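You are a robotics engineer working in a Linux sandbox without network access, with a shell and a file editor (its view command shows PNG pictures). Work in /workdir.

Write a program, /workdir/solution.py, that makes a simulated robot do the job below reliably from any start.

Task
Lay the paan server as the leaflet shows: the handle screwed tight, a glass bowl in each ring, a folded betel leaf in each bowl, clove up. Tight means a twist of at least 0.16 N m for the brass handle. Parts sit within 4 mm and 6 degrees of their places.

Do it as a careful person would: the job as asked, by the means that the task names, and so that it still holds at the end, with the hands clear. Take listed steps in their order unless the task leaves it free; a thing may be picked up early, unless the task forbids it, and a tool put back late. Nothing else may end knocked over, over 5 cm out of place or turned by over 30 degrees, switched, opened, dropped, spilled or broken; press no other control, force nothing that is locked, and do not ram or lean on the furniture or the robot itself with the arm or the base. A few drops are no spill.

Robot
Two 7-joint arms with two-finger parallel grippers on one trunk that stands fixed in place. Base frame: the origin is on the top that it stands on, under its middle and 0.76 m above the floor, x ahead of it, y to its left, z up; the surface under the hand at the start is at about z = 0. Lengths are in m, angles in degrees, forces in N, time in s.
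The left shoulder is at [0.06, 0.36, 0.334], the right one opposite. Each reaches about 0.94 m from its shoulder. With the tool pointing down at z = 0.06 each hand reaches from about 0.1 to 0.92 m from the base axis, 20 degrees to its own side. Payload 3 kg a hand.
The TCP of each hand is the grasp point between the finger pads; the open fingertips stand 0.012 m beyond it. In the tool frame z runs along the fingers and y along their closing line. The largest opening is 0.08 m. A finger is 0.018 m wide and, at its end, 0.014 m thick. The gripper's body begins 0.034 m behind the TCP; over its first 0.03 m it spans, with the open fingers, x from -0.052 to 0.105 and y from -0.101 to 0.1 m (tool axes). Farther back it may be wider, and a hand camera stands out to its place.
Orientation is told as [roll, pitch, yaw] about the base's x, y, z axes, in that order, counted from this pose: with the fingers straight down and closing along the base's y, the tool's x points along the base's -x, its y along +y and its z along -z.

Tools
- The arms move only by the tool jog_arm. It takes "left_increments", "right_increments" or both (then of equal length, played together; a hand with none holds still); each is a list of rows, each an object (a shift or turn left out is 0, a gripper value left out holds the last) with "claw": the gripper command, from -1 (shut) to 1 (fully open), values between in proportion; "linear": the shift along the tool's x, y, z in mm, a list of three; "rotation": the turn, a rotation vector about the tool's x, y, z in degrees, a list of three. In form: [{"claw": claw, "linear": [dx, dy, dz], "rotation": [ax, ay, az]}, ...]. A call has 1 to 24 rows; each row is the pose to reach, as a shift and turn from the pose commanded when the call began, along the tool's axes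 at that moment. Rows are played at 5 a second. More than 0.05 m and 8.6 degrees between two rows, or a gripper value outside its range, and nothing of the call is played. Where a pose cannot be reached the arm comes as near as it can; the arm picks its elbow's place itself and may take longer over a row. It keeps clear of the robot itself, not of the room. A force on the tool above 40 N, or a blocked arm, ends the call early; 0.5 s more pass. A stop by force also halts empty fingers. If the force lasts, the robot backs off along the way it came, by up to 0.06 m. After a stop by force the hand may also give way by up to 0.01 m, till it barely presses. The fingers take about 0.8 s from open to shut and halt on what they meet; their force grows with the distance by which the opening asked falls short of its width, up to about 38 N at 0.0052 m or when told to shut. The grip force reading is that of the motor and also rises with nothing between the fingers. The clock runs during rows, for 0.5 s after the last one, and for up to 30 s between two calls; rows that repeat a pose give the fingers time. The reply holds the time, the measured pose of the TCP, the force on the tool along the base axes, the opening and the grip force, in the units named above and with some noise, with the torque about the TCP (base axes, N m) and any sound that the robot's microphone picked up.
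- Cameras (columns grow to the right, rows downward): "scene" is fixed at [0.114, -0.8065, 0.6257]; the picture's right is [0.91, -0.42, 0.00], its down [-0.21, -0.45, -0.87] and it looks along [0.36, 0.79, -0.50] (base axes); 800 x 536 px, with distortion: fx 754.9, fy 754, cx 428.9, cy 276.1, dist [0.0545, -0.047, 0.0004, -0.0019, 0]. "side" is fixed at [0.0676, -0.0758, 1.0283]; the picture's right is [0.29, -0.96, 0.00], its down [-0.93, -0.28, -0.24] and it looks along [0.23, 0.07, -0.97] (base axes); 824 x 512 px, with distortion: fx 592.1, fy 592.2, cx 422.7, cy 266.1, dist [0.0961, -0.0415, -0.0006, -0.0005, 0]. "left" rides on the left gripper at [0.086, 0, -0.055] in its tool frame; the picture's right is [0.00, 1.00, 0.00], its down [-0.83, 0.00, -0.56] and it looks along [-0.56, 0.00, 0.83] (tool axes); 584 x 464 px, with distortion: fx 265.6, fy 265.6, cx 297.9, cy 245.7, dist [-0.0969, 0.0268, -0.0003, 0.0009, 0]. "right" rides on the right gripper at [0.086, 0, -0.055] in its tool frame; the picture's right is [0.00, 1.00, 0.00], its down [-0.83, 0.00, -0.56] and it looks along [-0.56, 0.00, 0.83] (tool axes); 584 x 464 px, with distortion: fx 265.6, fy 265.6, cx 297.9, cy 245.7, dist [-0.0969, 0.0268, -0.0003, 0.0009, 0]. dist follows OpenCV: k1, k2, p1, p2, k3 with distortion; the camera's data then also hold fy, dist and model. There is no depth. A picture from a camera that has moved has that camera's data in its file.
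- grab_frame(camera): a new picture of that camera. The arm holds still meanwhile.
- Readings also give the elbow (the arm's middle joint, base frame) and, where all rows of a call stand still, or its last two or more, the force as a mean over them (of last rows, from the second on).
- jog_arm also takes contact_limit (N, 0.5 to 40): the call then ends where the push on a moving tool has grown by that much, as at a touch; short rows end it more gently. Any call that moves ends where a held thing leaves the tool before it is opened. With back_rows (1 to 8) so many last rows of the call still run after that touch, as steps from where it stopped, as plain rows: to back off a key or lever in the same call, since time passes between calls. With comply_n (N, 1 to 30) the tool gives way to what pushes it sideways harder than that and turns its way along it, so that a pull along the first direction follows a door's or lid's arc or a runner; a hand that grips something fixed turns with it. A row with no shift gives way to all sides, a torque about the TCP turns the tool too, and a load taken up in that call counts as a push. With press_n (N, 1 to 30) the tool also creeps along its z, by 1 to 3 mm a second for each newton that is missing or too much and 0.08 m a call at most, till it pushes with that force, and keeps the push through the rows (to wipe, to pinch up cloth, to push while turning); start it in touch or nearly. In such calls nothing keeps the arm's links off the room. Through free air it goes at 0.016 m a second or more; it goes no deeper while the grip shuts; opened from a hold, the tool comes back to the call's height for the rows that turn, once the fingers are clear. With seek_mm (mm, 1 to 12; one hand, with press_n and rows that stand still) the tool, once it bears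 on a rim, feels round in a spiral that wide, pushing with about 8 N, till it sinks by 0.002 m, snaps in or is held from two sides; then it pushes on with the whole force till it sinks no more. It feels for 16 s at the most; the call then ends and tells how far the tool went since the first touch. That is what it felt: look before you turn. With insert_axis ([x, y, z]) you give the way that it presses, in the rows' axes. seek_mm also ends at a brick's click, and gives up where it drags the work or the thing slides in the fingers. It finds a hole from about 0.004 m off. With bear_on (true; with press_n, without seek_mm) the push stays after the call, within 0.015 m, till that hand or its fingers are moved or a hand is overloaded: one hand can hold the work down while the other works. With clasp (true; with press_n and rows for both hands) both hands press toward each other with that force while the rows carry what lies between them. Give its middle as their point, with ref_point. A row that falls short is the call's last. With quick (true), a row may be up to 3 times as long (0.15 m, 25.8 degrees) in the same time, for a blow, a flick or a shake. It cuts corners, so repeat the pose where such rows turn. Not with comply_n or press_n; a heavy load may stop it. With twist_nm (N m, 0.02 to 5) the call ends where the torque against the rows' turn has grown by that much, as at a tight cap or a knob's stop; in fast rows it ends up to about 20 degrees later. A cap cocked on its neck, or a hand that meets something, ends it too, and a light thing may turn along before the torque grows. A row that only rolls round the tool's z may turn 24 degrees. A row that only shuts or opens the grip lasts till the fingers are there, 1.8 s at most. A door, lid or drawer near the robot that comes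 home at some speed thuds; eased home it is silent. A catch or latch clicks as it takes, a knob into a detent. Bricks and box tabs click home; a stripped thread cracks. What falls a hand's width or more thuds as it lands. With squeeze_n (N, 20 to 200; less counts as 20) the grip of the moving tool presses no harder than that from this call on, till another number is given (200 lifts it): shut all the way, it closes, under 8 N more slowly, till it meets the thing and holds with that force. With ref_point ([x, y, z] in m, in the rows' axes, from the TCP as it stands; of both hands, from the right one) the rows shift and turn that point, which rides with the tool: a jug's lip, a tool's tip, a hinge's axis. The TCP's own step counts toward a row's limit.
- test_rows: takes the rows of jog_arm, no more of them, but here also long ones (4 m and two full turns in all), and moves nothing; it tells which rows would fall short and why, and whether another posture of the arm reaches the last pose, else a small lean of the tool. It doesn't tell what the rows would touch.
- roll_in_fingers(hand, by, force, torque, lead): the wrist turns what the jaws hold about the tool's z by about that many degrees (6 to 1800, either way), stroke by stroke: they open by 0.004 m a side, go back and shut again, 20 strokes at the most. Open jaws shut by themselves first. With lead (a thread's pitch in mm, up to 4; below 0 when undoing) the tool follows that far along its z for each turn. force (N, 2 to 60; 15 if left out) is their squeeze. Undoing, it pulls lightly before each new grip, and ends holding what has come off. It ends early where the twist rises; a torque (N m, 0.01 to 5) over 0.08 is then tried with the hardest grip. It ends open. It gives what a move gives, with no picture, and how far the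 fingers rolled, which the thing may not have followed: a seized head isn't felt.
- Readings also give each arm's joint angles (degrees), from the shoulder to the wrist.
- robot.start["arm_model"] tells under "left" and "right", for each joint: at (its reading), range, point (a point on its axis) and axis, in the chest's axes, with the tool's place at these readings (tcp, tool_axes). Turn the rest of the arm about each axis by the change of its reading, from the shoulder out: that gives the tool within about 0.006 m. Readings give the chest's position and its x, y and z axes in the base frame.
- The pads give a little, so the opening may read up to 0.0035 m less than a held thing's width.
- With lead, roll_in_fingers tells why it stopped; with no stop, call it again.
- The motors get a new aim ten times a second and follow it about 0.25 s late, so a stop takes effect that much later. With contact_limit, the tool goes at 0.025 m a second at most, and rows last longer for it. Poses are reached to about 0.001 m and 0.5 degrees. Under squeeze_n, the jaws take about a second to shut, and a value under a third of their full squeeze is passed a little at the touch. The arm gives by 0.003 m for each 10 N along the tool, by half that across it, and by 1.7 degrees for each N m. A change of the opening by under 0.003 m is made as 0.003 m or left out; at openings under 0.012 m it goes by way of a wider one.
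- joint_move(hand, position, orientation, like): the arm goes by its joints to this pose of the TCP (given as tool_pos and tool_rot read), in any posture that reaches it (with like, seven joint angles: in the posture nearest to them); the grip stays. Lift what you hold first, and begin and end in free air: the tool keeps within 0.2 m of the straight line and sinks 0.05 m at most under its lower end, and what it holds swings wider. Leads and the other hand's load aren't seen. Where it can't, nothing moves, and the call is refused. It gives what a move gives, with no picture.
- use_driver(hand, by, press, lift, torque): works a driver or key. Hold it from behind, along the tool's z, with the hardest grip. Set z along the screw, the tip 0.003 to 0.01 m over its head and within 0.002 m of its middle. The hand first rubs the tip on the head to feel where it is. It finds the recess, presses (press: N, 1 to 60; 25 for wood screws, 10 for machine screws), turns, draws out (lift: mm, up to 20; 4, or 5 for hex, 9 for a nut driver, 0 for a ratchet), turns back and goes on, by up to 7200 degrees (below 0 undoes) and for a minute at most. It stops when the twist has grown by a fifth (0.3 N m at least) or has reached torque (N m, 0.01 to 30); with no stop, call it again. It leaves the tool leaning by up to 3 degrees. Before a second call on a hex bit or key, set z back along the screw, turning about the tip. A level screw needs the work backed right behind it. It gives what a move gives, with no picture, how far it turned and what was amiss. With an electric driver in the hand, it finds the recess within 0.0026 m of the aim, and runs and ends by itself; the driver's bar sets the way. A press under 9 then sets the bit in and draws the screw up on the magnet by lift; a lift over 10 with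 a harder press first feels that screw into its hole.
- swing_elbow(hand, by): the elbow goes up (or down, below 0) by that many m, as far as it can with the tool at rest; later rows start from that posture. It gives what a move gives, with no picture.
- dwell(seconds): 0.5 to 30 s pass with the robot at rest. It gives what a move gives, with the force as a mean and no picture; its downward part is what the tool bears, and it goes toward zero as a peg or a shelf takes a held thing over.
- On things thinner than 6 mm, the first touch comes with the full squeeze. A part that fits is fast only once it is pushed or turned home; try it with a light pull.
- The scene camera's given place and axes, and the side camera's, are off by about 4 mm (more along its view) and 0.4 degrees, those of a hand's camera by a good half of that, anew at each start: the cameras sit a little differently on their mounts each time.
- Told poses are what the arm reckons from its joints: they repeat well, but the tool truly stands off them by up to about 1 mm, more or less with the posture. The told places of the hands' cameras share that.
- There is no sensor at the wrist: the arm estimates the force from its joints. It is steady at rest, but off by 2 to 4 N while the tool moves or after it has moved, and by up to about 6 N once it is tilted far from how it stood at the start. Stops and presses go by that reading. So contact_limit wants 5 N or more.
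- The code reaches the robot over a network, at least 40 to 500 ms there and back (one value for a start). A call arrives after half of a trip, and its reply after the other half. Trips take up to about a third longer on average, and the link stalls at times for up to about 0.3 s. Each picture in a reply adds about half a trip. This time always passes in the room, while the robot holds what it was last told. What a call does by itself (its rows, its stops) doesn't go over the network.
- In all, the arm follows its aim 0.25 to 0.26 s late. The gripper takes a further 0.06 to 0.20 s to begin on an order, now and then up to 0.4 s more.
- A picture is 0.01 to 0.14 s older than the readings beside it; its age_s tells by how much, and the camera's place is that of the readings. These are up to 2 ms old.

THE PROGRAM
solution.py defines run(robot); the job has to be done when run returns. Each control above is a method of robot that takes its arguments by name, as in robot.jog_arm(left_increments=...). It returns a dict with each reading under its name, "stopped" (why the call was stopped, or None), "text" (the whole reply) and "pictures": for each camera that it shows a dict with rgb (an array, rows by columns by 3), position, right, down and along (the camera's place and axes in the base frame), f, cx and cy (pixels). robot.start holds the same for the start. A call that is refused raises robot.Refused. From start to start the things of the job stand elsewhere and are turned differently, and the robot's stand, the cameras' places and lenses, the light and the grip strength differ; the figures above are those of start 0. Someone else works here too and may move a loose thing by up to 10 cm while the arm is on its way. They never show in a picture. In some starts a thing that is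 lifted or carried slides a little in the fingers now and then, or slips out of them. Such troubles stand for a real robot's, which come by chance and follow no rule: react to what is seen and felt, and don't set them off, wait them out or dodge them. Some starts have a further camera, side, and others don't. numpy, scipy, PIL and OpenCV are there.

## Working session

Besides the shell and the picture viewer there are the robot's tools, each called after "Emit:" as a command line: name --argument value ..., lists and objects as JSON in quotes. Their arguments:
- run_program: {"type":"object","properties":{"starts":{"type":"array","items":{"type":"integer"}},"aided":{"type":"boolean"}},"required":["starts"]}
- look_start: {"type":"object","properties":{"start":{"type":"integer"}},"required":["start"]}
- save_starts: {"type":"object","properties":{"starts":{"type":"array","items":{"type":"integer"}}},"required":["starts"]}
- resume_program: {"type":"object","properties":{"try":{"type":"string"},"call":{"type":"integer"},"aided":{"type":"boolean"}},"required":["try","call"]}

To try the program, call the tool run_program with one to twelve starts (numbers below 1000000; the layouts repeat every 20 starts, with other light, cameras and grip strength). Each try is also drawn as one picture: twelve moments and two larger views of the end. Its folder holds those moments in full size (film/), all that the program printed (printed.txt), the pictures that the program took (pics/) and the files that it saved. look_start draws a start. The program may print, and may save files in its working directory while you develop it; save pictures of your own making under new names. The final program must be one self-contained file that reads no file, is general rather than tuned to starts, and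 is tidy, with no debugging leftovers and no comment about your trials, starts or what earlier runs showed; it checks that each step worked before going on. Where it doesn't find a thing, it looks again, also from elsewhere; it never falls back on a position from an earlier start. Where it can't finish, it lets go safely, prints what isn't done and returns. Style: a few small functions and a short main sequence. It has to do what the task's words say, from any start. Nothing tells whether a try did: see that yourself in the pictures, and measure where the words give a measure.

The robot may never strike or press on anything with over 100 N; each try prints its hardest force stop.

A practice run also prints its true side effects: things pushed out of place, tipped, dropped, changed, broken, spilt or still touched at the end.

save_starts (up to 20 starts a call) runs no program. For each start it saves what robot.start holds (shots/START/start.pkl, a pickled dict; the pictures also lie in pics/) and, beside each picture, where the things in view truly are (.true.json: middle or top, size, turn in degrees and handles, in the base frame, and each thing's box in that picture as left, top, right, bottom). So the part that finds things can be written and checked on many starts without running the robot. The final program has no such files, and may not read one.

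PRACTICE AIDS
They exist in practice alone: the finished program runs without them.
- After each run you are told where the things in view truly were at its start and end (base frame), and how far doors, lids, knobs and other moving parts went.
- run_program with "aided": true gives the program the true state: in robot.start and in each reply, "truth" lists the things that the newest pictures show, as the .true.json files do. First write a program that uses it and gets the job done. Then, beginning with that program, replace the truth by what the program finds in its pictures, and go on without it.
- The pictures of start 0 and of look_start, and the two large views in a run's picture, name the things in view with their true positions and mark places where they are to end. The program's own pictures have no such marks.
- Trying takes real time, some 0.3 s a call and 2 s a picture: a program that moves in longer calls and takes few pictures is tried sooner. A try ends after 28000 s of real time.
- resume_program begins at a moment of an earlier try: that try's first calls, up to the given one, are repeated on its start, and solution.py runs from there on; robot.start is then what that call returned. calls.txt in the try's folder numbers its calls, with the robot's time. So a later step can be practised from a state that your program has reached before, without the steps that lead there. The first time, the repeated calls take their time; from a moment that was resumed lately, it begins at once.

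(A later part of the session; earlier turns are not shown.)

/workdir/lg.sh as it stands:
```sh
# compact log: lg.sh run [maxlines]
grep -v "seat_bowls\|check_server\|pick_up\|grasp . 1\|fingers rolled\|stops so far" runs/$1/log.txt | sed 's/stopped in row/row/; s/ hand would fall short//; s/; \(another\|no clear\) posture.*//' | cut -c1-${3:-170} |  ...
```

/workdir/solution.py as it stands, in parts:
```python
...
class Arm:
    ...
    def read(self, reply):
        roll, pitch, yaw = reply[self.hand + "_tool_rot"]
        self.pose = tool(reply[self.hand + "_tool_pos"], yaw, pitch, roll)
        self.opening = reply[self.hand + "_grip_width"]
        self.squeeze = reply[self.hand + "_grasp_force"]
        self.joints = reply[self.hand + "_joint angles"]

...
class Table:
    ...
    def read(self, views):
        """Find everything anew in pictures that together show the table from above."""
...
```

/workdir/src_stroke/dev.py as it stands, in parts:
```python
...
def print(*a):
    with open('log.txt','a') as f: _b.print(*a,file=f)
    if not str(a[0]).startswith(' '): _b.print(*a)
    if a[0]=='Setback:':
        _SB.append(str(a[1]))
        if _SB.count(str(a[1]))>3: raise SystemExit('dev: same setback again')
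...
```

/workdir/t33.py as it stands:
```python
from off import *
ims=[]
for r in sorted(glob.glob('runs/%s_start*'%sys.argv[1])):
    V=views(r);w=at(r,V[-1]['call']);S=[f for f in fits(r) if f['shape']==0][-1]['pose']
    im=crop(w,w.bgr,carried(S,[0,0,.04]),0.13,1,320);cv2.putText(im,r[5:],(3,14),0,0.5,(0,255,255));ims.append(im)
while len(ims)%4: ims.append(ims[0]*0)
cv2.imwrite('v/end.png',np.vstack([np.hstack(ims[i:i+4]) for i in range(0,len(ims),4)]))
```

```bash
cd /workdir && sed -n 931,1379p solution.py
```

```text
                plans += cheapest(Plan(grip.cost + cost + more + (abs(first - last) + abs(first) / 3) / 250,
                                       arm, pick, put, grip.pose) for more, first, pick in holds)[:1]
        return cheapest(plans)[:20]

    def easiest(self, plans, part):
        """The plans that have a clear way, each with that way; easy ones with a low way first."""
        queue = sorted((plan.cost, index, None) for index, plan in enumerate(plans))
        while queue:
            cost, index, way = heapq.heappop(queue)
            _, arm, pick, put, grip = plans[index]
            start, goal = raised(pick, min(LIFT, part.lift)), raised(put, part.lift)
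            if way:
                yield plans[index], way
            elif way := next(self.routes(arm, start, goal, part, grip), None):
                heapq.heappush(queue, (cost + 30 * (way[0] - goal)[2, 3], index, way))

    def routes(self, arm, start, goal, load=None, grip=None):
        """Clear ways to the goal, each by its corners: low ones with a load, else above everything."""
        posts, fingers = self.posts(load), finger_points(load.kind.openings[0] if load else 0.08)

        def room(pose):
            held = [load.hull(pose @ inverse(grip))] if load else []
            return self.room(np.vstack([arm.hull(pose), carried(pose, fingers), *held]), posts)

        if close(start, goal, 0.015, 8) or load and close(start, goal, 0.025, 180) and all(
                self.room(arm.hull(pose), posts) > 0.004 for pose in arm.path([start, goal], 0.01, 5)):
            yield [goal]
        lowest = max(start[2, 3], goal[2, 3]) if load else OVER_ALL
        needed = np.clip(min(room(at_least(end, lowest)) for end in (start, goal)) - 0.003, 0.005, 0.015)
        bends = self.bends(goal, grip) if load else ()
        ways = [(at_least, []), (backed, [])] + [(at_least, [bend]) for bend in bends]
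        for height, (lifted, bend) in itertools.product(lowest + np.arange(0, 0.17, 0.02), ways):
            corners = [lifted(pose, height) for pose in (start, *bend, goal)]
            if all(room(pose) > needed and (not bend or arm.strain(pose) < 0.9)
                   for spacing in (0.07, 0.012) for pose in arm.path(corners, spacing, 400 * spacing)[::-1]):
                yield corners + [goal]

    def bends(self, goal, grip):
        """Poses from which a load can come round the server's handle to its goal."""
        end = (goal @ inverse(grip))[:3, 3]
        outward = bearing(end - self.server[:3, 3])
        for swing, radius, side, follow in itertools.product((25, 55, 90), (0.095, 0.135), (1, -1), (0, 1)):
            place = self.server[:3, 3] + turn(outward + swing * side) @ [radius, 0, end[2]]
            yield frame(place, turn(swing * side * follow)) @ frame(-end) @ goal


# ---------------------------------------------------------------- looking and carrying

class Worker:
    """Both arms at the table; one works while the other rests."""

    def __init__(self, robot):
        self.arms = [Arm(robot, "left"), Arm(robot, "right")]
        self.table, self.arm, self.load = Table(self.arms), None, None
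        self.views, self.surveys, self.tight = [], 0, False
        self.tried, self.blocked = [], []  # where parts were gone for, and tool poses that failed

    def use(self, arm):
        """Make way for this arm; with None, both go to rest."""
        for other in sorted(self.arms, key=lambda one: -one.side * one.pose[1, 3]):
            if other is not arm and not close(other.pose, other.rest, 0.02, 10):
                self.arm = other
                self.travel(other.rest)
                other.straighten()
        self.arm = arm

    def way_to(self, goal, *onward, tries=3):
        """The corners of a clear way that the arm can follow, also onward from its end; else None."""
        routes = self.table.routes(self.arm, self.arm.pose, goal, self.load, self.load and self.load.grip)
        return next((way for way in itertools.islice(routes, tries) if self.arm.reaches(*way, *onward)), None)

    def travel(self, goal, opening=None, way=None):
        """Go over or round everything known, and come down on guard."""
        way = way or self.way_to(goal, tries=10)
        if not way:
            raise Setback(f"there is no clear way for the {self.arm.hand} hand")
        if way[:-1]:
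            self.arm.move(*way[:-1], step=0.02 if self.load else 0.04, opening=opening)
        if not close(self.arm.pose, goal, 0.0005 if self.load else 0.003, 1):
            self.arm.move(goal, step=0.005, opening=opening, contact_limit=15)

    def look_from(self, point, yaw, pitches, distance):
        """A picture of a point with the hand turned by about that yaw; None if there is no room for it."""
        posts = self.table.posts()
        options = [(aimed(point, distance + back, yaw + more, pitch), 0.1 * rank + abs(more) / 50 + 10 * back)
                   for rank, pitch in enumerate(pitches) for more in (0, 25, -25) for back in (0, 0.05)]
        costs = [extra + self.table.cost(self.arm, [pose], 0.08, posts) for pose, extra in options]
        for pose in [options[index][0] for index in np.argsort(costs)[:6] if costs[index] < np.inf]:
            if way := self.way_to(pose):
                self.travel(pose, 0.08, way)
                return self.arm.look()
        return None

    def look_at(self, point, sides, count, pitches=(20, 28, 10, 0, -10), distance=0.25):
        """So many pictures of a point, with the hand turned by about so many degrees from the arm's line."""
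        yaws = bearing(point - self.arm.shoulder) + np.multiply(sides, self.arm.side)
        looks = (self.look_from(point, yaw, pitches, distance) for yaw in yaws)
        views = list(itertools.islice(filter(None, looks), count))
        if not views:
            raise Setback(f"the {self.arm.hand} hand finds no place to look from")
        return views

    def look_closely(self, pose):
        """Pictures of a low part from two sides, by the hand that gets there more easily."""
        point = pose[:3, 3] + [0, 0, 0.015]
        self.use(min(self.arms, key=lambda arm: arm.strain(tool(point, bearing(point - arm.shoulder)))
                     - 0.3 * (arm is self.arm)))
        return self.look_at(point, (40, -50, -115, 90), 2, distance=0.22)

    def survey(self):
        """Look over the whole table, each time from other places."""
        self.views, shift = [], turn(137 * self.surveys) @ [0.03, 0, 0] * (self.surveys > 0)
        self.surveys += 1
        for arm in self.arms:
            arm.rise(SURVEY_HEIGHT)
        for arm in sorted(self.arms, key=lambda one: one is not self.arm):
            self.use(arm)
            for x, y in ((0.37, 0.22), (0.44, 0.08)):
                self.travel(tool([x, 0.03 + y * arm.side, SURVEY_HEIGHT] + shift, 0, 34), 0.08)
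                self.views.append(arm.look())
            if not arm.calibrated:
                self.calibrate(self.views[-2:])
        self.table.read(self.views)

    def calibrate(self, views):
        """Fit the camera's true place on its hand to pictures of the server from several sides."""
        self.table.find_server(views)
        views = views + self.look_at(carried(self.table.server, [0, 0, 0.025]), (70, 0, -70), 3,
                                     (10, 20, 0, 30, -10))
        found = fit(views, SERVER, self.table.server, (30, 30, 1, 0.2, 0.2, 30), calibrate=True)
        self.arm.calibrated = found.match > 0.55
        if not self.arm.calibrated:
            self.arm.mount = np.eye(4)
            raise Setback("the pictures of the server do not agree")

    def locate(self, part, views, slack, least=0.6):
        found = fit(views, part.kind.shape, part.pose, slack)
        if found.match < least:
            raise Setback(f"the {part.kind.name} is not where it was expected")
        part.pose = found.pose

    def check_server(self, views):
        sure = len(views) > 1
        found = fit(views, SERVER, self.table.server, (30, 30, 0, 0, 0, 30 * sure))
        if found.match < 0.15 or not close(found.pose, self.table.server, 0.004 if sure else 0.007, 2):
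            raise Setback("the server has moved")
        if sure and found.match > 0.45:
            self.table.server = found.pose

    def free_spots(self, part):
        """Flat places that other parts have left and that have room for this one, the nearest first."""
        needed = 0.005 + max(radius for _, radius, _ in part.kind.posts)
        spots = [frame(pose[:3, 3]) for pose in self.tried
                 if tilt(pose) < 3 and self.table.room(pose[None, :3, 3], self.table.posts()) > needed]
        return sorted(spots, key=lambda spot: apart(spot, part.pose))

    def choose(self, part, places):
        """Settle on an arm, a grip and the first place that suits. Gives the grip and the part's end pose."""
        picks = {arm: list(self.table.picks(arm, part, self.blocked)) for arm in self.arms}
        for place in places:
            plans = [plan._replace(cost=plan.cost + 0.4 * (arm is not self.arm))
                     for arm in self.arms for plan in self.table.plans(arm, part, picks[arm], place)]
            for (_, arm, pick, put, _), way in self.table.easiest(plans, part):
                self.use(arm)
                if self.way_to(raised(pick, HOVER), pick, *way, put):
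                    grip = inverse(part.pose) @ pick
                    return grip, put @ inverse(grip)
        self.blocked.clear()
        raise NoGrip(f"neither hand can get the {part.kind.name} to its place")

    def grasp(self, part, grip, views, slack):
        """Look again from just above the part, go down round it and close the fingers."""
        arm, kind = self.arm, part.kind
        self.travel(raised(part.pose @ grip, HOVER), kind.openings[0])
        view = arm.look()
        self.blocked.append(part.pose @ grip)
        if not close(fit([view], kind.shape, part.pose, slack).pose, part.pose, 0.008, 15):
            raise Setback(f"the {kind.name} has moved")
        self.locate(part, views + [view], slack, 0.4)
        self.locate(part, [view], np.minimum(slack, 0.5), 0.45)
        arm.move(raised(part.pose @ grip, 0.03), step=0.01)
        if not arm.feel(part.pose @ grip, 0.0025):
            raise Setback(f"the fingers met something beside the {kind.name}")
        self.blocked.pop()
        arm.take(kind.openings[1])

    def pick_up(self, part, grip, views, slack):
        self.grasp(part, grip, views, slack)
        self.load, part.grip, part.first_grip = part, grip, grip
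        self.arm.move(raised(self.arm.pose, min(LIFT, part.lift)), step=0.006)
        self.check_load()

    def check_load(self):
        """See how the part now sits in the fingers. Gives the picture."""
        part, view = self.load, self.arm.look()
        lifted_leaf = part.kind.shape is LEAF and part.lift >= LIFT
        if self.arm.opening < SHUT or lifted_leaf and not shows_leaf(view, view.tool @ inverse(part.grip), part.pose):
            self.load = None
            raise Setback(f"the {part.kind.name} is not in the fingers")
        if part.kind.play:
            found = find_held(view.without(self.table.server) if part.kind is HANDLES else view,
                              part.kind.shape, part.first_grip, part.kind.play)
            if found.match > 0.65:
                part.grip = inverse(found.pose) @ view.tool
        return view

    def bring(self, place):
        """Carry the load to over a place, making up for any slip in the fingers."""
        above = raised(place, self.load.lift)
        for _ in range(3):
            self.travel(above @ self.load.grip)
            view = self.check_load()
            if close(view.tool, above @ self.load.grip, 0.004, 5):
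                break
        if apart(place, self.table.server) < PLATE_RADIUS:
            self.check_server([view])
        self.travel(above @ self.load.grip)

    def let_go(self):
        part, self.load = self.load, None
        part.pose = self.arm.pose @ inverse(part.grip)
        self.arm.grip(part.kind.openings[2])

    def take_back(self):
        self.arm.rise(self.arm.pose[2, 3] + 0.015)
        self.check_load()
        self.bring(self.load.pose)

    def back_off(self):
        """Put anything still held back where it came from, else down where it is, and raise the hand."""
        if self.load:
            succeeds(self.take_back)
        if self.load:
            self.arm.feel(raised(self.arm.pose, (self.load.pose @ self.load.grip - self.arm.pose)[2, 3]))
            self.let_go()
        if self.arm:
            self.arm.rise(SURVEY_HEIGHT)


# ---------------------------------------------------------------- the steps

def set_handle_on_stud(worker, handle):
    table = worker.table
    grip, place = worker.choose(handle, [raised(table.server, THREAD_TOP)])
    arm = worker.arm
    worker.pick_up(handle, grip, worker.views, (5, 5, 3, 2, 2, 0))
    worker.bring(place)
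    if not arm.feel(raised(place @ handle.grip, -0.004), 0.008):
        arm.call("jog_arm", seek_mm=5, press_n=8, insert_axis=(-arm.pose[2, :3]).tolist(), **arm.rows([arm.pose] * 3))
    if (arm.pose @ inverse(handle.grip))[2, 3] > THREAD_TOP + 0.004:
        raise Setback("the handle does not go onto its stud")
    if tilt(handle.pose) < 20:
        table.fixtures.append((*handle.pose[:3, 3], 0.004, 0.011))  # the peg that it stood on
    worker.let_go()


def twist(arm, by, torque):
    """Turn the handle; True once it resists with that torque."""
    reply = arm.call("roll_in_fingers", hand=arm.hand, by=by, force=20, torque=torque, lead=THREAD_PITCH_MM)
    return "torque" in str(reply["stopped"])


def screw_on_handle(worker):
    table = worker.table
    if not table.all(HANDLES):
        raise Setback("the handle is not in sight")
    handle = table.all(HANDLES)[0]
    if apart(handle.pose, table.server) > 0.006 or tilt(handle.pose) > 20:
        worker.tight = False
        set_handle_on_stud(worker, handle)
    if worker.tight:
        return
    arm = worker.arm
    yaw = bearing(table.server[:3, 3] - arm.shoulder) - 45 * arm.side
    square = tool(carried(table.server, [0, 0, min(handle.pose[2, 3], THREAD_TOP) + KNOB_MIDDLE]), yaw)
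    worker.travel(raised(square, HOVER), 0.05)
    worker.locate(handle, [arm.look().without(table.server)], (1, 1, 3, 1, 1, 0), 0.45)
    if not arm.feel(square):
        raise Setback("the fingers do not get round the handle")
    if not any(twist(arm, 1800, 0.18) for _ in range(4)):
        raise Setback("the handle does not come tight")
    twist(arm, 30, 0.3)
    arm.move(raised(square, HOVER), opening=0.05)
    handle.pose, view = raised(table.server, HANDLE_SEAT), arm.look()
    worker.locate(handle, [view.without(table.server)], (0.5, 0.5, 4, 0, 0, 0), 0.45)
    if handle.pose[2, 3] > HANDLE_SEAT + 0.003:
        raise Setback("the handle is not screwed down")
    worker.tight = True
    worker.check_server([view])


def move_bowl(worker, bowl, places, views):
    """Take a bowl by its wall and set it down in one of the places."""
    grip, place = worker.choose(bowl, places)
    arm = worker.arm
    worker.pick_up(bowl, grip, views, (5, 5, 3, 3, 3, 0) if tilt(bowl.pose) > 3 else (5, 5, 3, 0.7, 0.7, 0))
    worker.bring(place)
    if not arm.feel(raised(place @ bowl.grip, -0.008), 0.015):
        raise Setback("the bowl does not go down into its place")
    worker.let_go()
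    arm.move(raised(arm.pose, HOVER), step=0.01)
    bowl.pose = place
    worker.locate(bowl, [arm.look()], (3, 3, 0.5, 0, 0, 0), 0.3)


def seat_bowl(worker, bowl, seats):
    """Put a bowl into an empty ring; where no hand can take it straight there, by way of a free spot."""
    try:
        move_bowl(worker, bowl, seats, worker.views)
    except NoGrip:
        move_bowl(worker, bowl, worker.free_spots(bowl), worker.views)
        move_bowl(worker, bowl, seats, worker.look_closely(bowl.pose))


def leaf_place(table, seat):
    """Where a leaf belongs: as near the middle of its bowl as of its ring."""
    shift = (table.at(BOWLS, seat).pose - seat)[:3, 3] * [0.5, 0.5, 0]
    return frame(shift) @ seat @ LEAF_PLACE


def inspect_leaf(worker, leaf):
    """Find out from nearby how a leaf lies. Gives the pictures."""
    views, server = worker.look_closely(leaf.pose), worker.table.server
    found = fit_leaf(views, server, carried(leaf.pose, [0, 0, LEAF_WAIST]))
    if found.match < 0.8:
        found = best_of([found, *find_leaves(views, server, leaf.pose[:2, 3], 0.04)])
    if tilt(found.pose) > 50:
        middle = carried(found.pose, [0, 0, LEAF_WAIST])
        views += worker.look_at(middle, (-150, -70, 10, 80), 4, (0, -10, 10))
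        found = fit(views, LEAF, found.pose, LYING)
    if found.match < 0.6:
        raise Setback("a leaf is not where it was expected")
    leaf.pose = with_clove(views, found.pose)
    return views


def move_leaf(worker, leaf, places, views):
    """Take a leaf and set it down in one of the places."""
    grip, place = worker.choose(leaf, places)
    arm = worker.arm
    worker.pick_up(leaf, grip, views, (5, 5, 4, 8, 8, 8) if tilt(leaf.pose) > 1 else (5, 5, 0, 0, 0, 8))
    worker.bring(place)
    if not arm.feel(place @ leaf.grip):
        raise Setback("the leaf does not go down into its place")
    worker.let_go()
    leaf.pose = flat_leaf(leaf.pose, worker.table.server)
    arm.move(raised(arm.pose, HOVER), step=0.01)


def right_leaf(worker, leaf, views):
    """Take a leaf by its sides and lay it on a free spot: clove up, or as it lies if there is no room to turn it."""
    leaf.kind, leaf.lift = AWKWARD_LEAVES, AWKWARD_LEAVES.lift
    spots = [spot @ frame(axes=turn(yaw)) for spot in worker.free_spots(leaf) for yaw in (0, 60)]
    try:
        move_leaf(worker, leaf, spots, views)
    except NoGrip:
        leaf.pose = leaf.pose @ OVERTURNED
        move_leaf(worker, leaf, spots, views)
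    leaf.kind, leaf.lift = LEAVES, LEAVES.lift


def lay_leaf(worker, leaf, seats):
    """Carry a leaf by its clove into an empty bowl; one whose clove is out of reach is righted first."""
    for _ in range(4):
        views = inspect_leaf(worker, leaf)
        try:
            return move_leaf(worker, leaf, [leaf_place(worker.table, seat) for seat in seats], views)
        except NoGrip:
            right_leaf(worker, leaf, views)
    raise Setback("a leaf does not come to lie clove up")


def fill(worker, kind, put, within):
    """Put a part of that kind into each ring that has none: the far rings first, troublesome parts last."""
    table = worker.table
    for _ in range(3):
        seats = ring_seats(table.server)
        placed = [table.at(kind, seat, within) for seat in seats]
        loose = [part for part in table.all(kind) if part not in placed]
        if all(placed):
            return
        if not loose:
            raise Setback(f"a {kind.name} is not in sight")
        part = min(loose, key=lambda one: (sum(apart(one.pose, pose) < 0.02 for pose in worker.tried) // 2,
                                           apart(one.pose, table.server) > PLATE_RADIUS + 0.04, one.pose[0, 3]))
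        worker.tried.append(part.pose)
        empty = [seat for seat in seats if table.at(kind, seat, RIM_RADIUS) in (None, part)]
        put(worker, part, sorted(empty, key=lambda seat: (apart(seat, part.pose) > RIM_RADIUS,
                                                          -abs(seat[1, 3] - part.pose[1, 3]))))


def seat_bowls(worker):
    """Fill the rings, then measure each bowl and seat it anew if it is off."""
    table = worker.table
    fill(worker, BOWLS, seat_bowl, 0.008)
    for _ in range(4):
        worker.views = worker.look_at(carried(table.server, [0, 0, 0.05]), (60, -60, 0), 2)
        worker.check_server(worker.views)
        for bowl in table.all(BOWLS):
            worker.locate(bowl, worker.views, (5, 5, 1, 0, 0, 0), 0.4)
        off = [seat for seat in ring_seats(table.server) if not table.at(BOWLS, seat, 0.003)]
        if not off:
            return
        seat_bowl(worker, min(table.all(BOWLS), key=lambda bowl: apart(bowl.pose, off[0])), off[:1])
    raise Setback("a bowl does not sit in its ring")


def check_leaf(worker, seat):
    """Measure the leaf in a bowl, and straighten it if it is off."""
    leaf = worker.table.at(LEAVES, seat)
    for _ in range(4):
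        views = inspect_leaf(worker, leaf)
        worker.check_server(views)
        place = leaf_place(worker.table, min(ring_seats(worker.table.server), key=lambda one: apart(one, seat)))
        if any(close(leaf.pose, place @ frame(axes=turn(yaw)), 0.0025, 4) for yaw in LEAVES.turns):
            return
        leaf.lift = 0.005
        move_leaf(worker, leaf, [place], views)
    raise Setback("a leaf does not stay in its place")


def lay_leaves(worker):
    fill(worker, LEAVES, lay_leaf, 0.02)
    for seat in ring_seats(worker.table.server):
        check_leaf(worker, seat)


STEPS = {"the handle screwed tight": screw_on_handle,
         "a bowl in each ring": seat_bowls,
         "a leaf in each bowl": lay_leaves}


def lay_server(worker, left):
    """Look at the table and go through the steps; each one skips what it finds done."""
    worker.survey()
    left[:] = STEPS
    for name, step in STEPS.items():
        step(worker)
        left.remove(name)


def run(robot):
    worker, left = Worker(robot), list(STEPS)
    for _ in range(14):
        if succeeds(lay_server, worker, left):
            break
        succeeds(worker.back_off)
    succeeds(worker.use, None)
    print("Not done: " + ", ".join(left) if left else "The server is laid.")
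```

```bash
cd /workdir && python3 t33.py 053; sh lg.sh 053_start137 60 150 | grep -v "test:"; echo ------; sh lg.sh 053_start146 200 150 | grep -v "test:" | grep -n -i -B8 -A8 setback
```

```text
 fit 21 calibrate l 5 m0.92 server [309 -46   0] t0.1
 fit 40 calibrate r 5 m0.91 server [308 -46  -1] t0.1
 fit 40 find_bowls r 4 m0.86 bowl [236 150   8] t0.3
 fit 40 find_bowls r 4 m0.86 bowl [236 150   8] t0.0
 fit 40 find_bowls r 4 m0.95 bowl [472 149   9] t0.7
 fit 40 find_bowls r 4 m0.94 bowl [472 149   9] t0.0
 fit 40 find_bowls r 4 m0.86 bowl [354 149   9] t0.5
 fit 40 find_bowls r 4 m0.86 bowl [354 150   9] t0.0
 survey 40 7.6s stand 0.555 cups 2 [('h', 469, -239, 8, 0), ('l', 315, -232, 8, 0), ('l', 244, -284, 8, 0), ('l', 419, -250, 8, 0), ('b', 236, 150, 8,
 fit 45 grasp r 5 m1.00 handle [ 469 -238    8] t0.1
 grip 48 r 0.0 -> 0.0271 37.8 [ 0.4681 -0.2376  0.1203] [0.1, -0.3, 60.0] [0.3, 0.5, -0.9]
 fit 51 held r 1 m0.91 handle [ 467 -238   39] t0.4
 fit 55 held r 1 m0.96 handle [309 -46  64] t0.5
   stop 58 row 11 (right hand): the force on the t rows 11 from [0.3091, -0.0451, 0.1749] [-0.3, 0.4, -3.1] to [0.3095, -0.0464, 0.1358] [0.7, -4.2, -
 grip 59 r 0.045 -> 0.0451 0.0 [ 0.3095 -0.0465  0.1359] [0.3, -0.4, 90.7] [-1.6, 0.0, -0.7]
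 fit 62 screw_on_handle r 1 m0.98 handle [309 -47  24] t0.1
 fit 68 screw_on_handle r 1 m0.08 handle [308 -46  17] t0.0
Setback: the handle is not where it was expected
 fit 85 find_bowls l 4 m0.95 bowl [473 149  10] t1.3
 fit 85 find_bowls l 4 m0.97 bowl [472 149  10] t0.0
 fit 85 find_bowls l 4 m0.81 bowl [236 149   8] t0.8
 fit 85 find_bowls l 4 m0.82 bowl [236 150   8] t0.0
 fit 85 find_bowls l 4 m0.89 bowl [354 148   9] t1.3
 fit 85 find_bowls l 4 m0.90 bowl [354 150   9] t0.0
 survey 85 7.2s stand 0.555 cups 2 [('h', 307, -49, 18, 0), ('l', 419, -250, 8, 0), ('l', 243, -284, 8, 0), ('l', 315, -232, 8, 0), ('b', 472, 149, 10
 fit 88 screw_on_handle l 1 m0.97 handle [306 -49  19] t0.4
 fit 93 screw_on_handle l 1 m1.00 handle [306 -49  19] t0.0
 fit 98 grasp l 5 m0.86 bowl [236 150   9] t0.7
 grip 101 l 0.0 -> 0.0041 38.0 [0.267  0.119  0.0516] [-13.4, -0.6, -135.1] [0.6, 0.6, 0.3]
 fit 104 held l 1 m0.85 bowl [236 149  38] t0.9
 fit 108 held l 1 m0.72 bowl [ 273 -103   51] t0.3
   stop 110 row 11 (left hand): the force on the to rows 11 from [0.3033, -0.1338, 0.0925] [-1.4, -0.3, -0.9] to [0.3031, -0.1344, 0.0595] [0.5, -0.1,
 grip 111 l 0.024 -> 0.0238 0.0 [ 0.3031 -0.1343  0.0594] [-13.9, -0.4, -136.2] [0.6, 0.4, 0.2]
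 fit 113 move_bowl l 1 m0.71 bowl [ 272 -103   16] t0.0
 fit 118 grasp l 5 m0.87 bowl [353 149   9] t0.8
 grip 121 l 0.0 -> 0.0043 38.0 [0.3847 0.1188 0.0518] [-13.3, -1.2, -135.0] [-1.1, -0.6, 2.7]
 fit 124 held l 1 m0.88 bowl [354 149  38] t0.8
 fit 128 held l 1 m0.70 bowl [368 -50  53] t1.2
   stop 131 row 10 (left hand): the force on the to rows 11 from [0.3892, -0.0875, 0.0926] [-0.2, 0.3, -1.2] to [0.3901, -0.0879, 0.0604] [1.6, -0.3, 
 grip 132 l 0.024 -> 0.0242 0.1 [ 0.3902 -0.0878  0.0603] [-13.2, 0.0, -150.9] [1.7, -0.5, -0.4]
 fit 134 move_bowl l 1 m0.93 bowl [370 -50  16] t0.0
 fit 139 grasp l 5 m0.94 bowl [472 149   9] t0.3
 grip 142 l 0.0 -> 0.0043 37.8 [0.4349 0.1283 0.0531] [12.6, -0.8, -60.0] [1.5, 1.9, 3.6]
 fit 145 held l 1 m0.80 bowl [472 149  38] t1.9
 fit 149 held l 1 m0.59 bowl [274   4  52] t1.6
   stop 152 row 11 (left hand): the force on the to rows 11 from [0.2318, 0.0072, 0.0944] [1.1, 0.6, -0.9] to [0.2311, 0.007, 0.0608] [1.5, 0.7, -1.3]
 grip 153 l 0.024 -> 0.0242 0.1 [0.2312 0.007  0.0608] [13.4, 0.6, -90.1] [1.6, 0.7, -0.1]
 fit 155 move_bowl l 1 m0.99 bowl [274   7  16] t0.0
 clove 170 True yaw 57.1 leaf [ 243 -284    8] t0.0 f0.97
 fit 175 grasp l 3 m0.89 leaf [ 243 -284    8] t0.0
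 grip 178 l 0.00485 -> 0.005 2.0 [ 0.2436 -0.2843  0.0394] [-0.3, 0.1, -172.9] [0.3, -0.9, -0.9]
 dwelt 179 0.005 1.4
 green 181 1902.0 0.84 leaf [ 243 -284   38] t0.3
 green 185 3156.0 0.91 leaf [274   7  79] t0.1
 grip 189 l 0.013 -> 0.013 0.1 [0.2744 0.0076 0.0531] [-0.4, 0.0, 159.4] [1.2, 0.4, 0.4]
 clove 199 True yaw 102.0 leaf [ 314 -232    8] t0.0 f0.97
 fit 204 grasp l 3 m0.98 leaf [ 314 -232    8] t0.0
 grip 207 l 0.00485 -> 0.0048 0.8 [ 0.3152 -0.2318  0.0396] [0.2, 0.2, -87.7] [0.6, 0.1, 0.3]
 dwelt 208 0.0048 1.0
 grip 209 l 0.00885 -> 0.0096 0.0 [ 0.315  -0.2317  0.0384] [0.2, 0.2, -87.7] [0.3, 0.2, 0.5]
------
35- grip 118 r 0.0 -> 0.004 29.0 [0.3813 0.1885 0.054 ] [-12.6, -0.4, 104.7] [1.2, 0.1, 2.2]
36- fit 121 held r 1 m0.70 bowl [423 200  39] t1.6
37- fit 125 held r 1 m0.76 bowl [263  55  50] t2.3
38-   stop 128 row 10 (right hand): the force on the t rows 11 from [0.2204, 0.0458, 0.0949] [1.1, 0.0, -2.5] to [0.2202, 0.0458, 0.0613] [0.4, 0.9, -0.7
39- grip 129 r 0.024 -> 0.0238 0.1 [0.2202 0.0459 0.0615] [-13.6, -0.7, 106.2] [0.0, 1.1, 0.3]
40- fit 131 move_bowl r 1 m0.70 bowl [262  58  16] t0.0
41- clove 149 True yaw 82.3 leaf [ 151 -245    5] t33.8 f0.35
42- fit 154 grasp l 3 m0.74 leaf [ 151 -244    5] t34.0
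43:Setback: the leaf is not where it was expected
44- fit 206 find_bowls r 4 m0.92 bowl [265 -52  17] t0.9
45- fit 206 find_bowls r 4 m0.93 bowl [265 -51  17] t0.0
46- fit 206 find_bowls r 4 m0.89 bowl [263  56  16] t1.5
47- fit 206 find_bowls r 4 m0.89 bowl [263  58  16] t0.0
48- fit 206 find_bowls r 4 m0.82 bowl [359   2  16] t0.9
49- fit 206 find_bowls r 4 m0.82 bowl [358   3  16] t0.0
50- survey 206 7.1s stand 0.499 cups 3 [('h', 295, 4, 19, 0), ('l', 348, -213, 8, 0), ('l', 271, -202, 8, 0), ('l', 152, -246, 5, 36), ('b', 265, -51, 17
51- clove 224 True yaw 78.9 leaf [ 151 -245    5] t34.1 f0.34
```

```bash
cd /workdir && sed -n 56,72p runs/053_start137/calls.txt | cut -c1-400; grep -n -i "roll" runs/053_start137/log.txt | cut -c1-500 | head; ls runs/053_start137 runs/053_start137/pics | head -60
```

```text
56 73.3 s test_rows
57 74.2 s jog_arm
58 77.2 s jog_arm
59 78.6 s jog_arm
60 78.8 s test_rows
61 80.0 s jog_arm
62 80.2 s grab_frame
63 83.4 s jog_arm
64 151.2 s roll_in_fingers
65 188.0 s roll_in_fingers
66 194.5 s roll_in_fingers
67 199.3 s jog_arm
68 199.5 s grab_frame
69 199.8 s test_rows
70 202.5 s jog_arm
71 202.6 s test_rows
72 207.1 s jog_arm
20:   call 64 t 151.2 ['fingers rolled: 1090.0']
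21:   call 65 t 188.0 ['fingers rolled: 312.0', 'stopped: the twist at the wrist rose to the torque asked for']
22:   call 66 t 194.5 ['fingers rolled: 30.0']
33:   call 90 t 251.8 ['fingers rolled: 1.0', 'stopped: the twist at the wrist rose to the torque asked for']
34:   call 91 t 258.3 ['fingers rolled: 30.0']
runs/053_start137:
calls.txt
film
film.png
fits.pkl
log.txt
pics
printed.txt
solution.py
views.pkl

runs/053_start137/pics:
000_left.json
000_left.png
000_right.json
000_right.png
000_scene.json
000_scene.png
000_side.json
000_side.png
010_left.json
010_left.png
013_left.json
013_left.png
017_left.json
017_left.png
020_left.json
020_left.png
024_left.json
024_left.png
033_right.json
033_right.png
036_right.json
036_right.png
040_right.json
040_right.png
043_right.json
043_right.png
047_right.json
047_right.png
053_right.json
053_right.png
061_right.json
061_right.png
066_right.json
066_right.png
074_right.json
074_right.png
083_right.json
083_right.png
088_right.json
088_right.png
092_right.json
092_right.png
098_left.json
098_left.png
102_left.json
102_left.png
106_left.json
106_left.png
```

View /workdir/v/end.png

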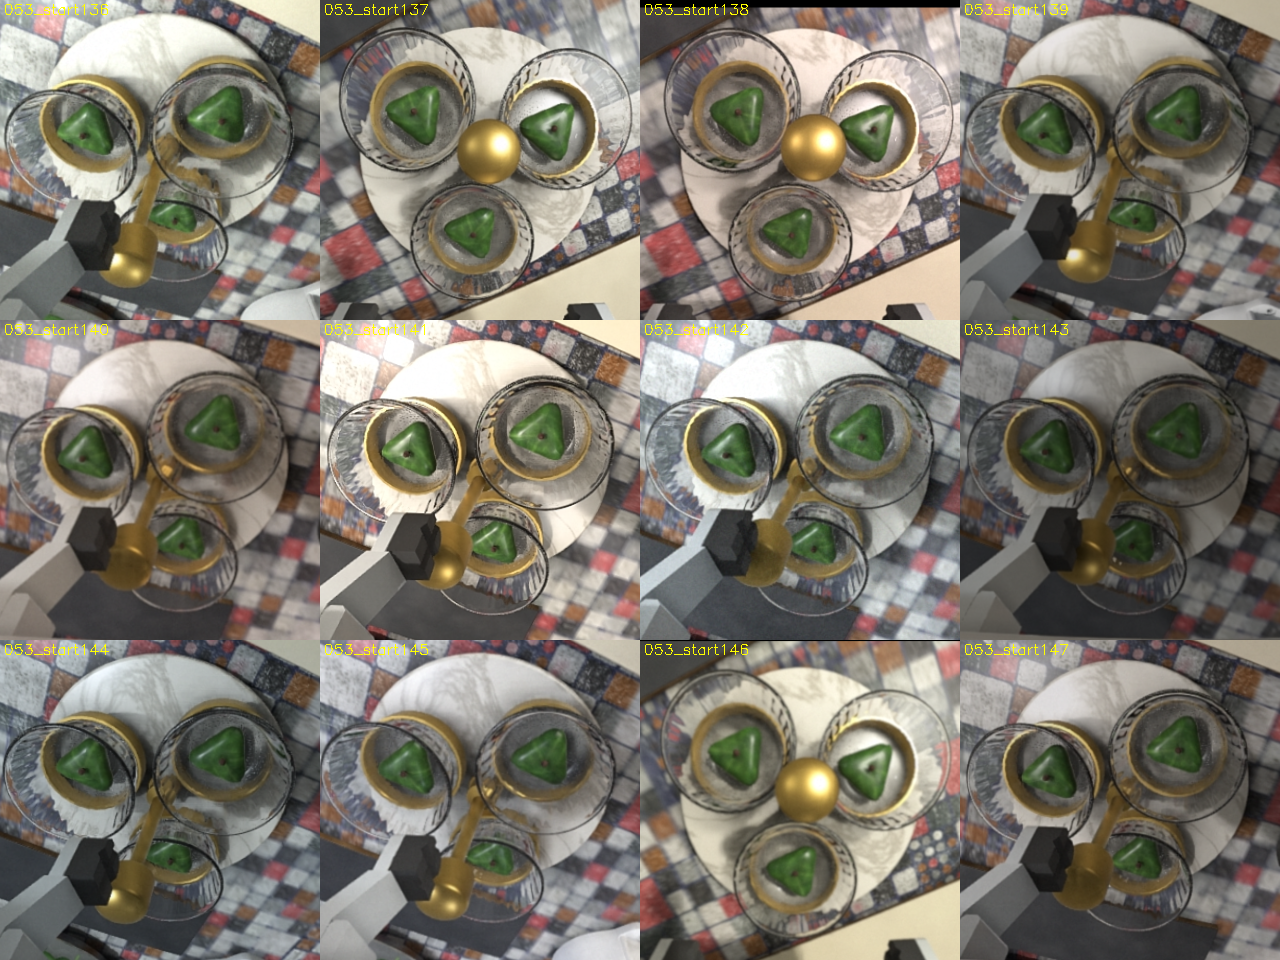

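```bash
cd /workdir && awk 'length>120' solution.py | wc -l; python3 -m pyflakes solution.py 2>&1 | head; python3 - <<'E'
import ast,re
src=open('solution.py').read()
t=ast.parse(src)
names=set()
for n in ast.walk(t):
    if isinstance(n,(ast.FunctionDef,ast.ClassDef)): names.add(n.name)
for n in t.body:
    if isinstance(n,ast.Assign):
        for x in ast.walk(n.targets[0]):
            if isinstance(x,ast.Name): names.add(x.id)
print([n for n in names if len(re.findall(r'\b'+n+r'\b',src))<2])
print(re.findall(r'open\(|pickle|truth|imwrite',src))
E
```

```text
0
python3.13: No module named pyflakes
[]
[]
```

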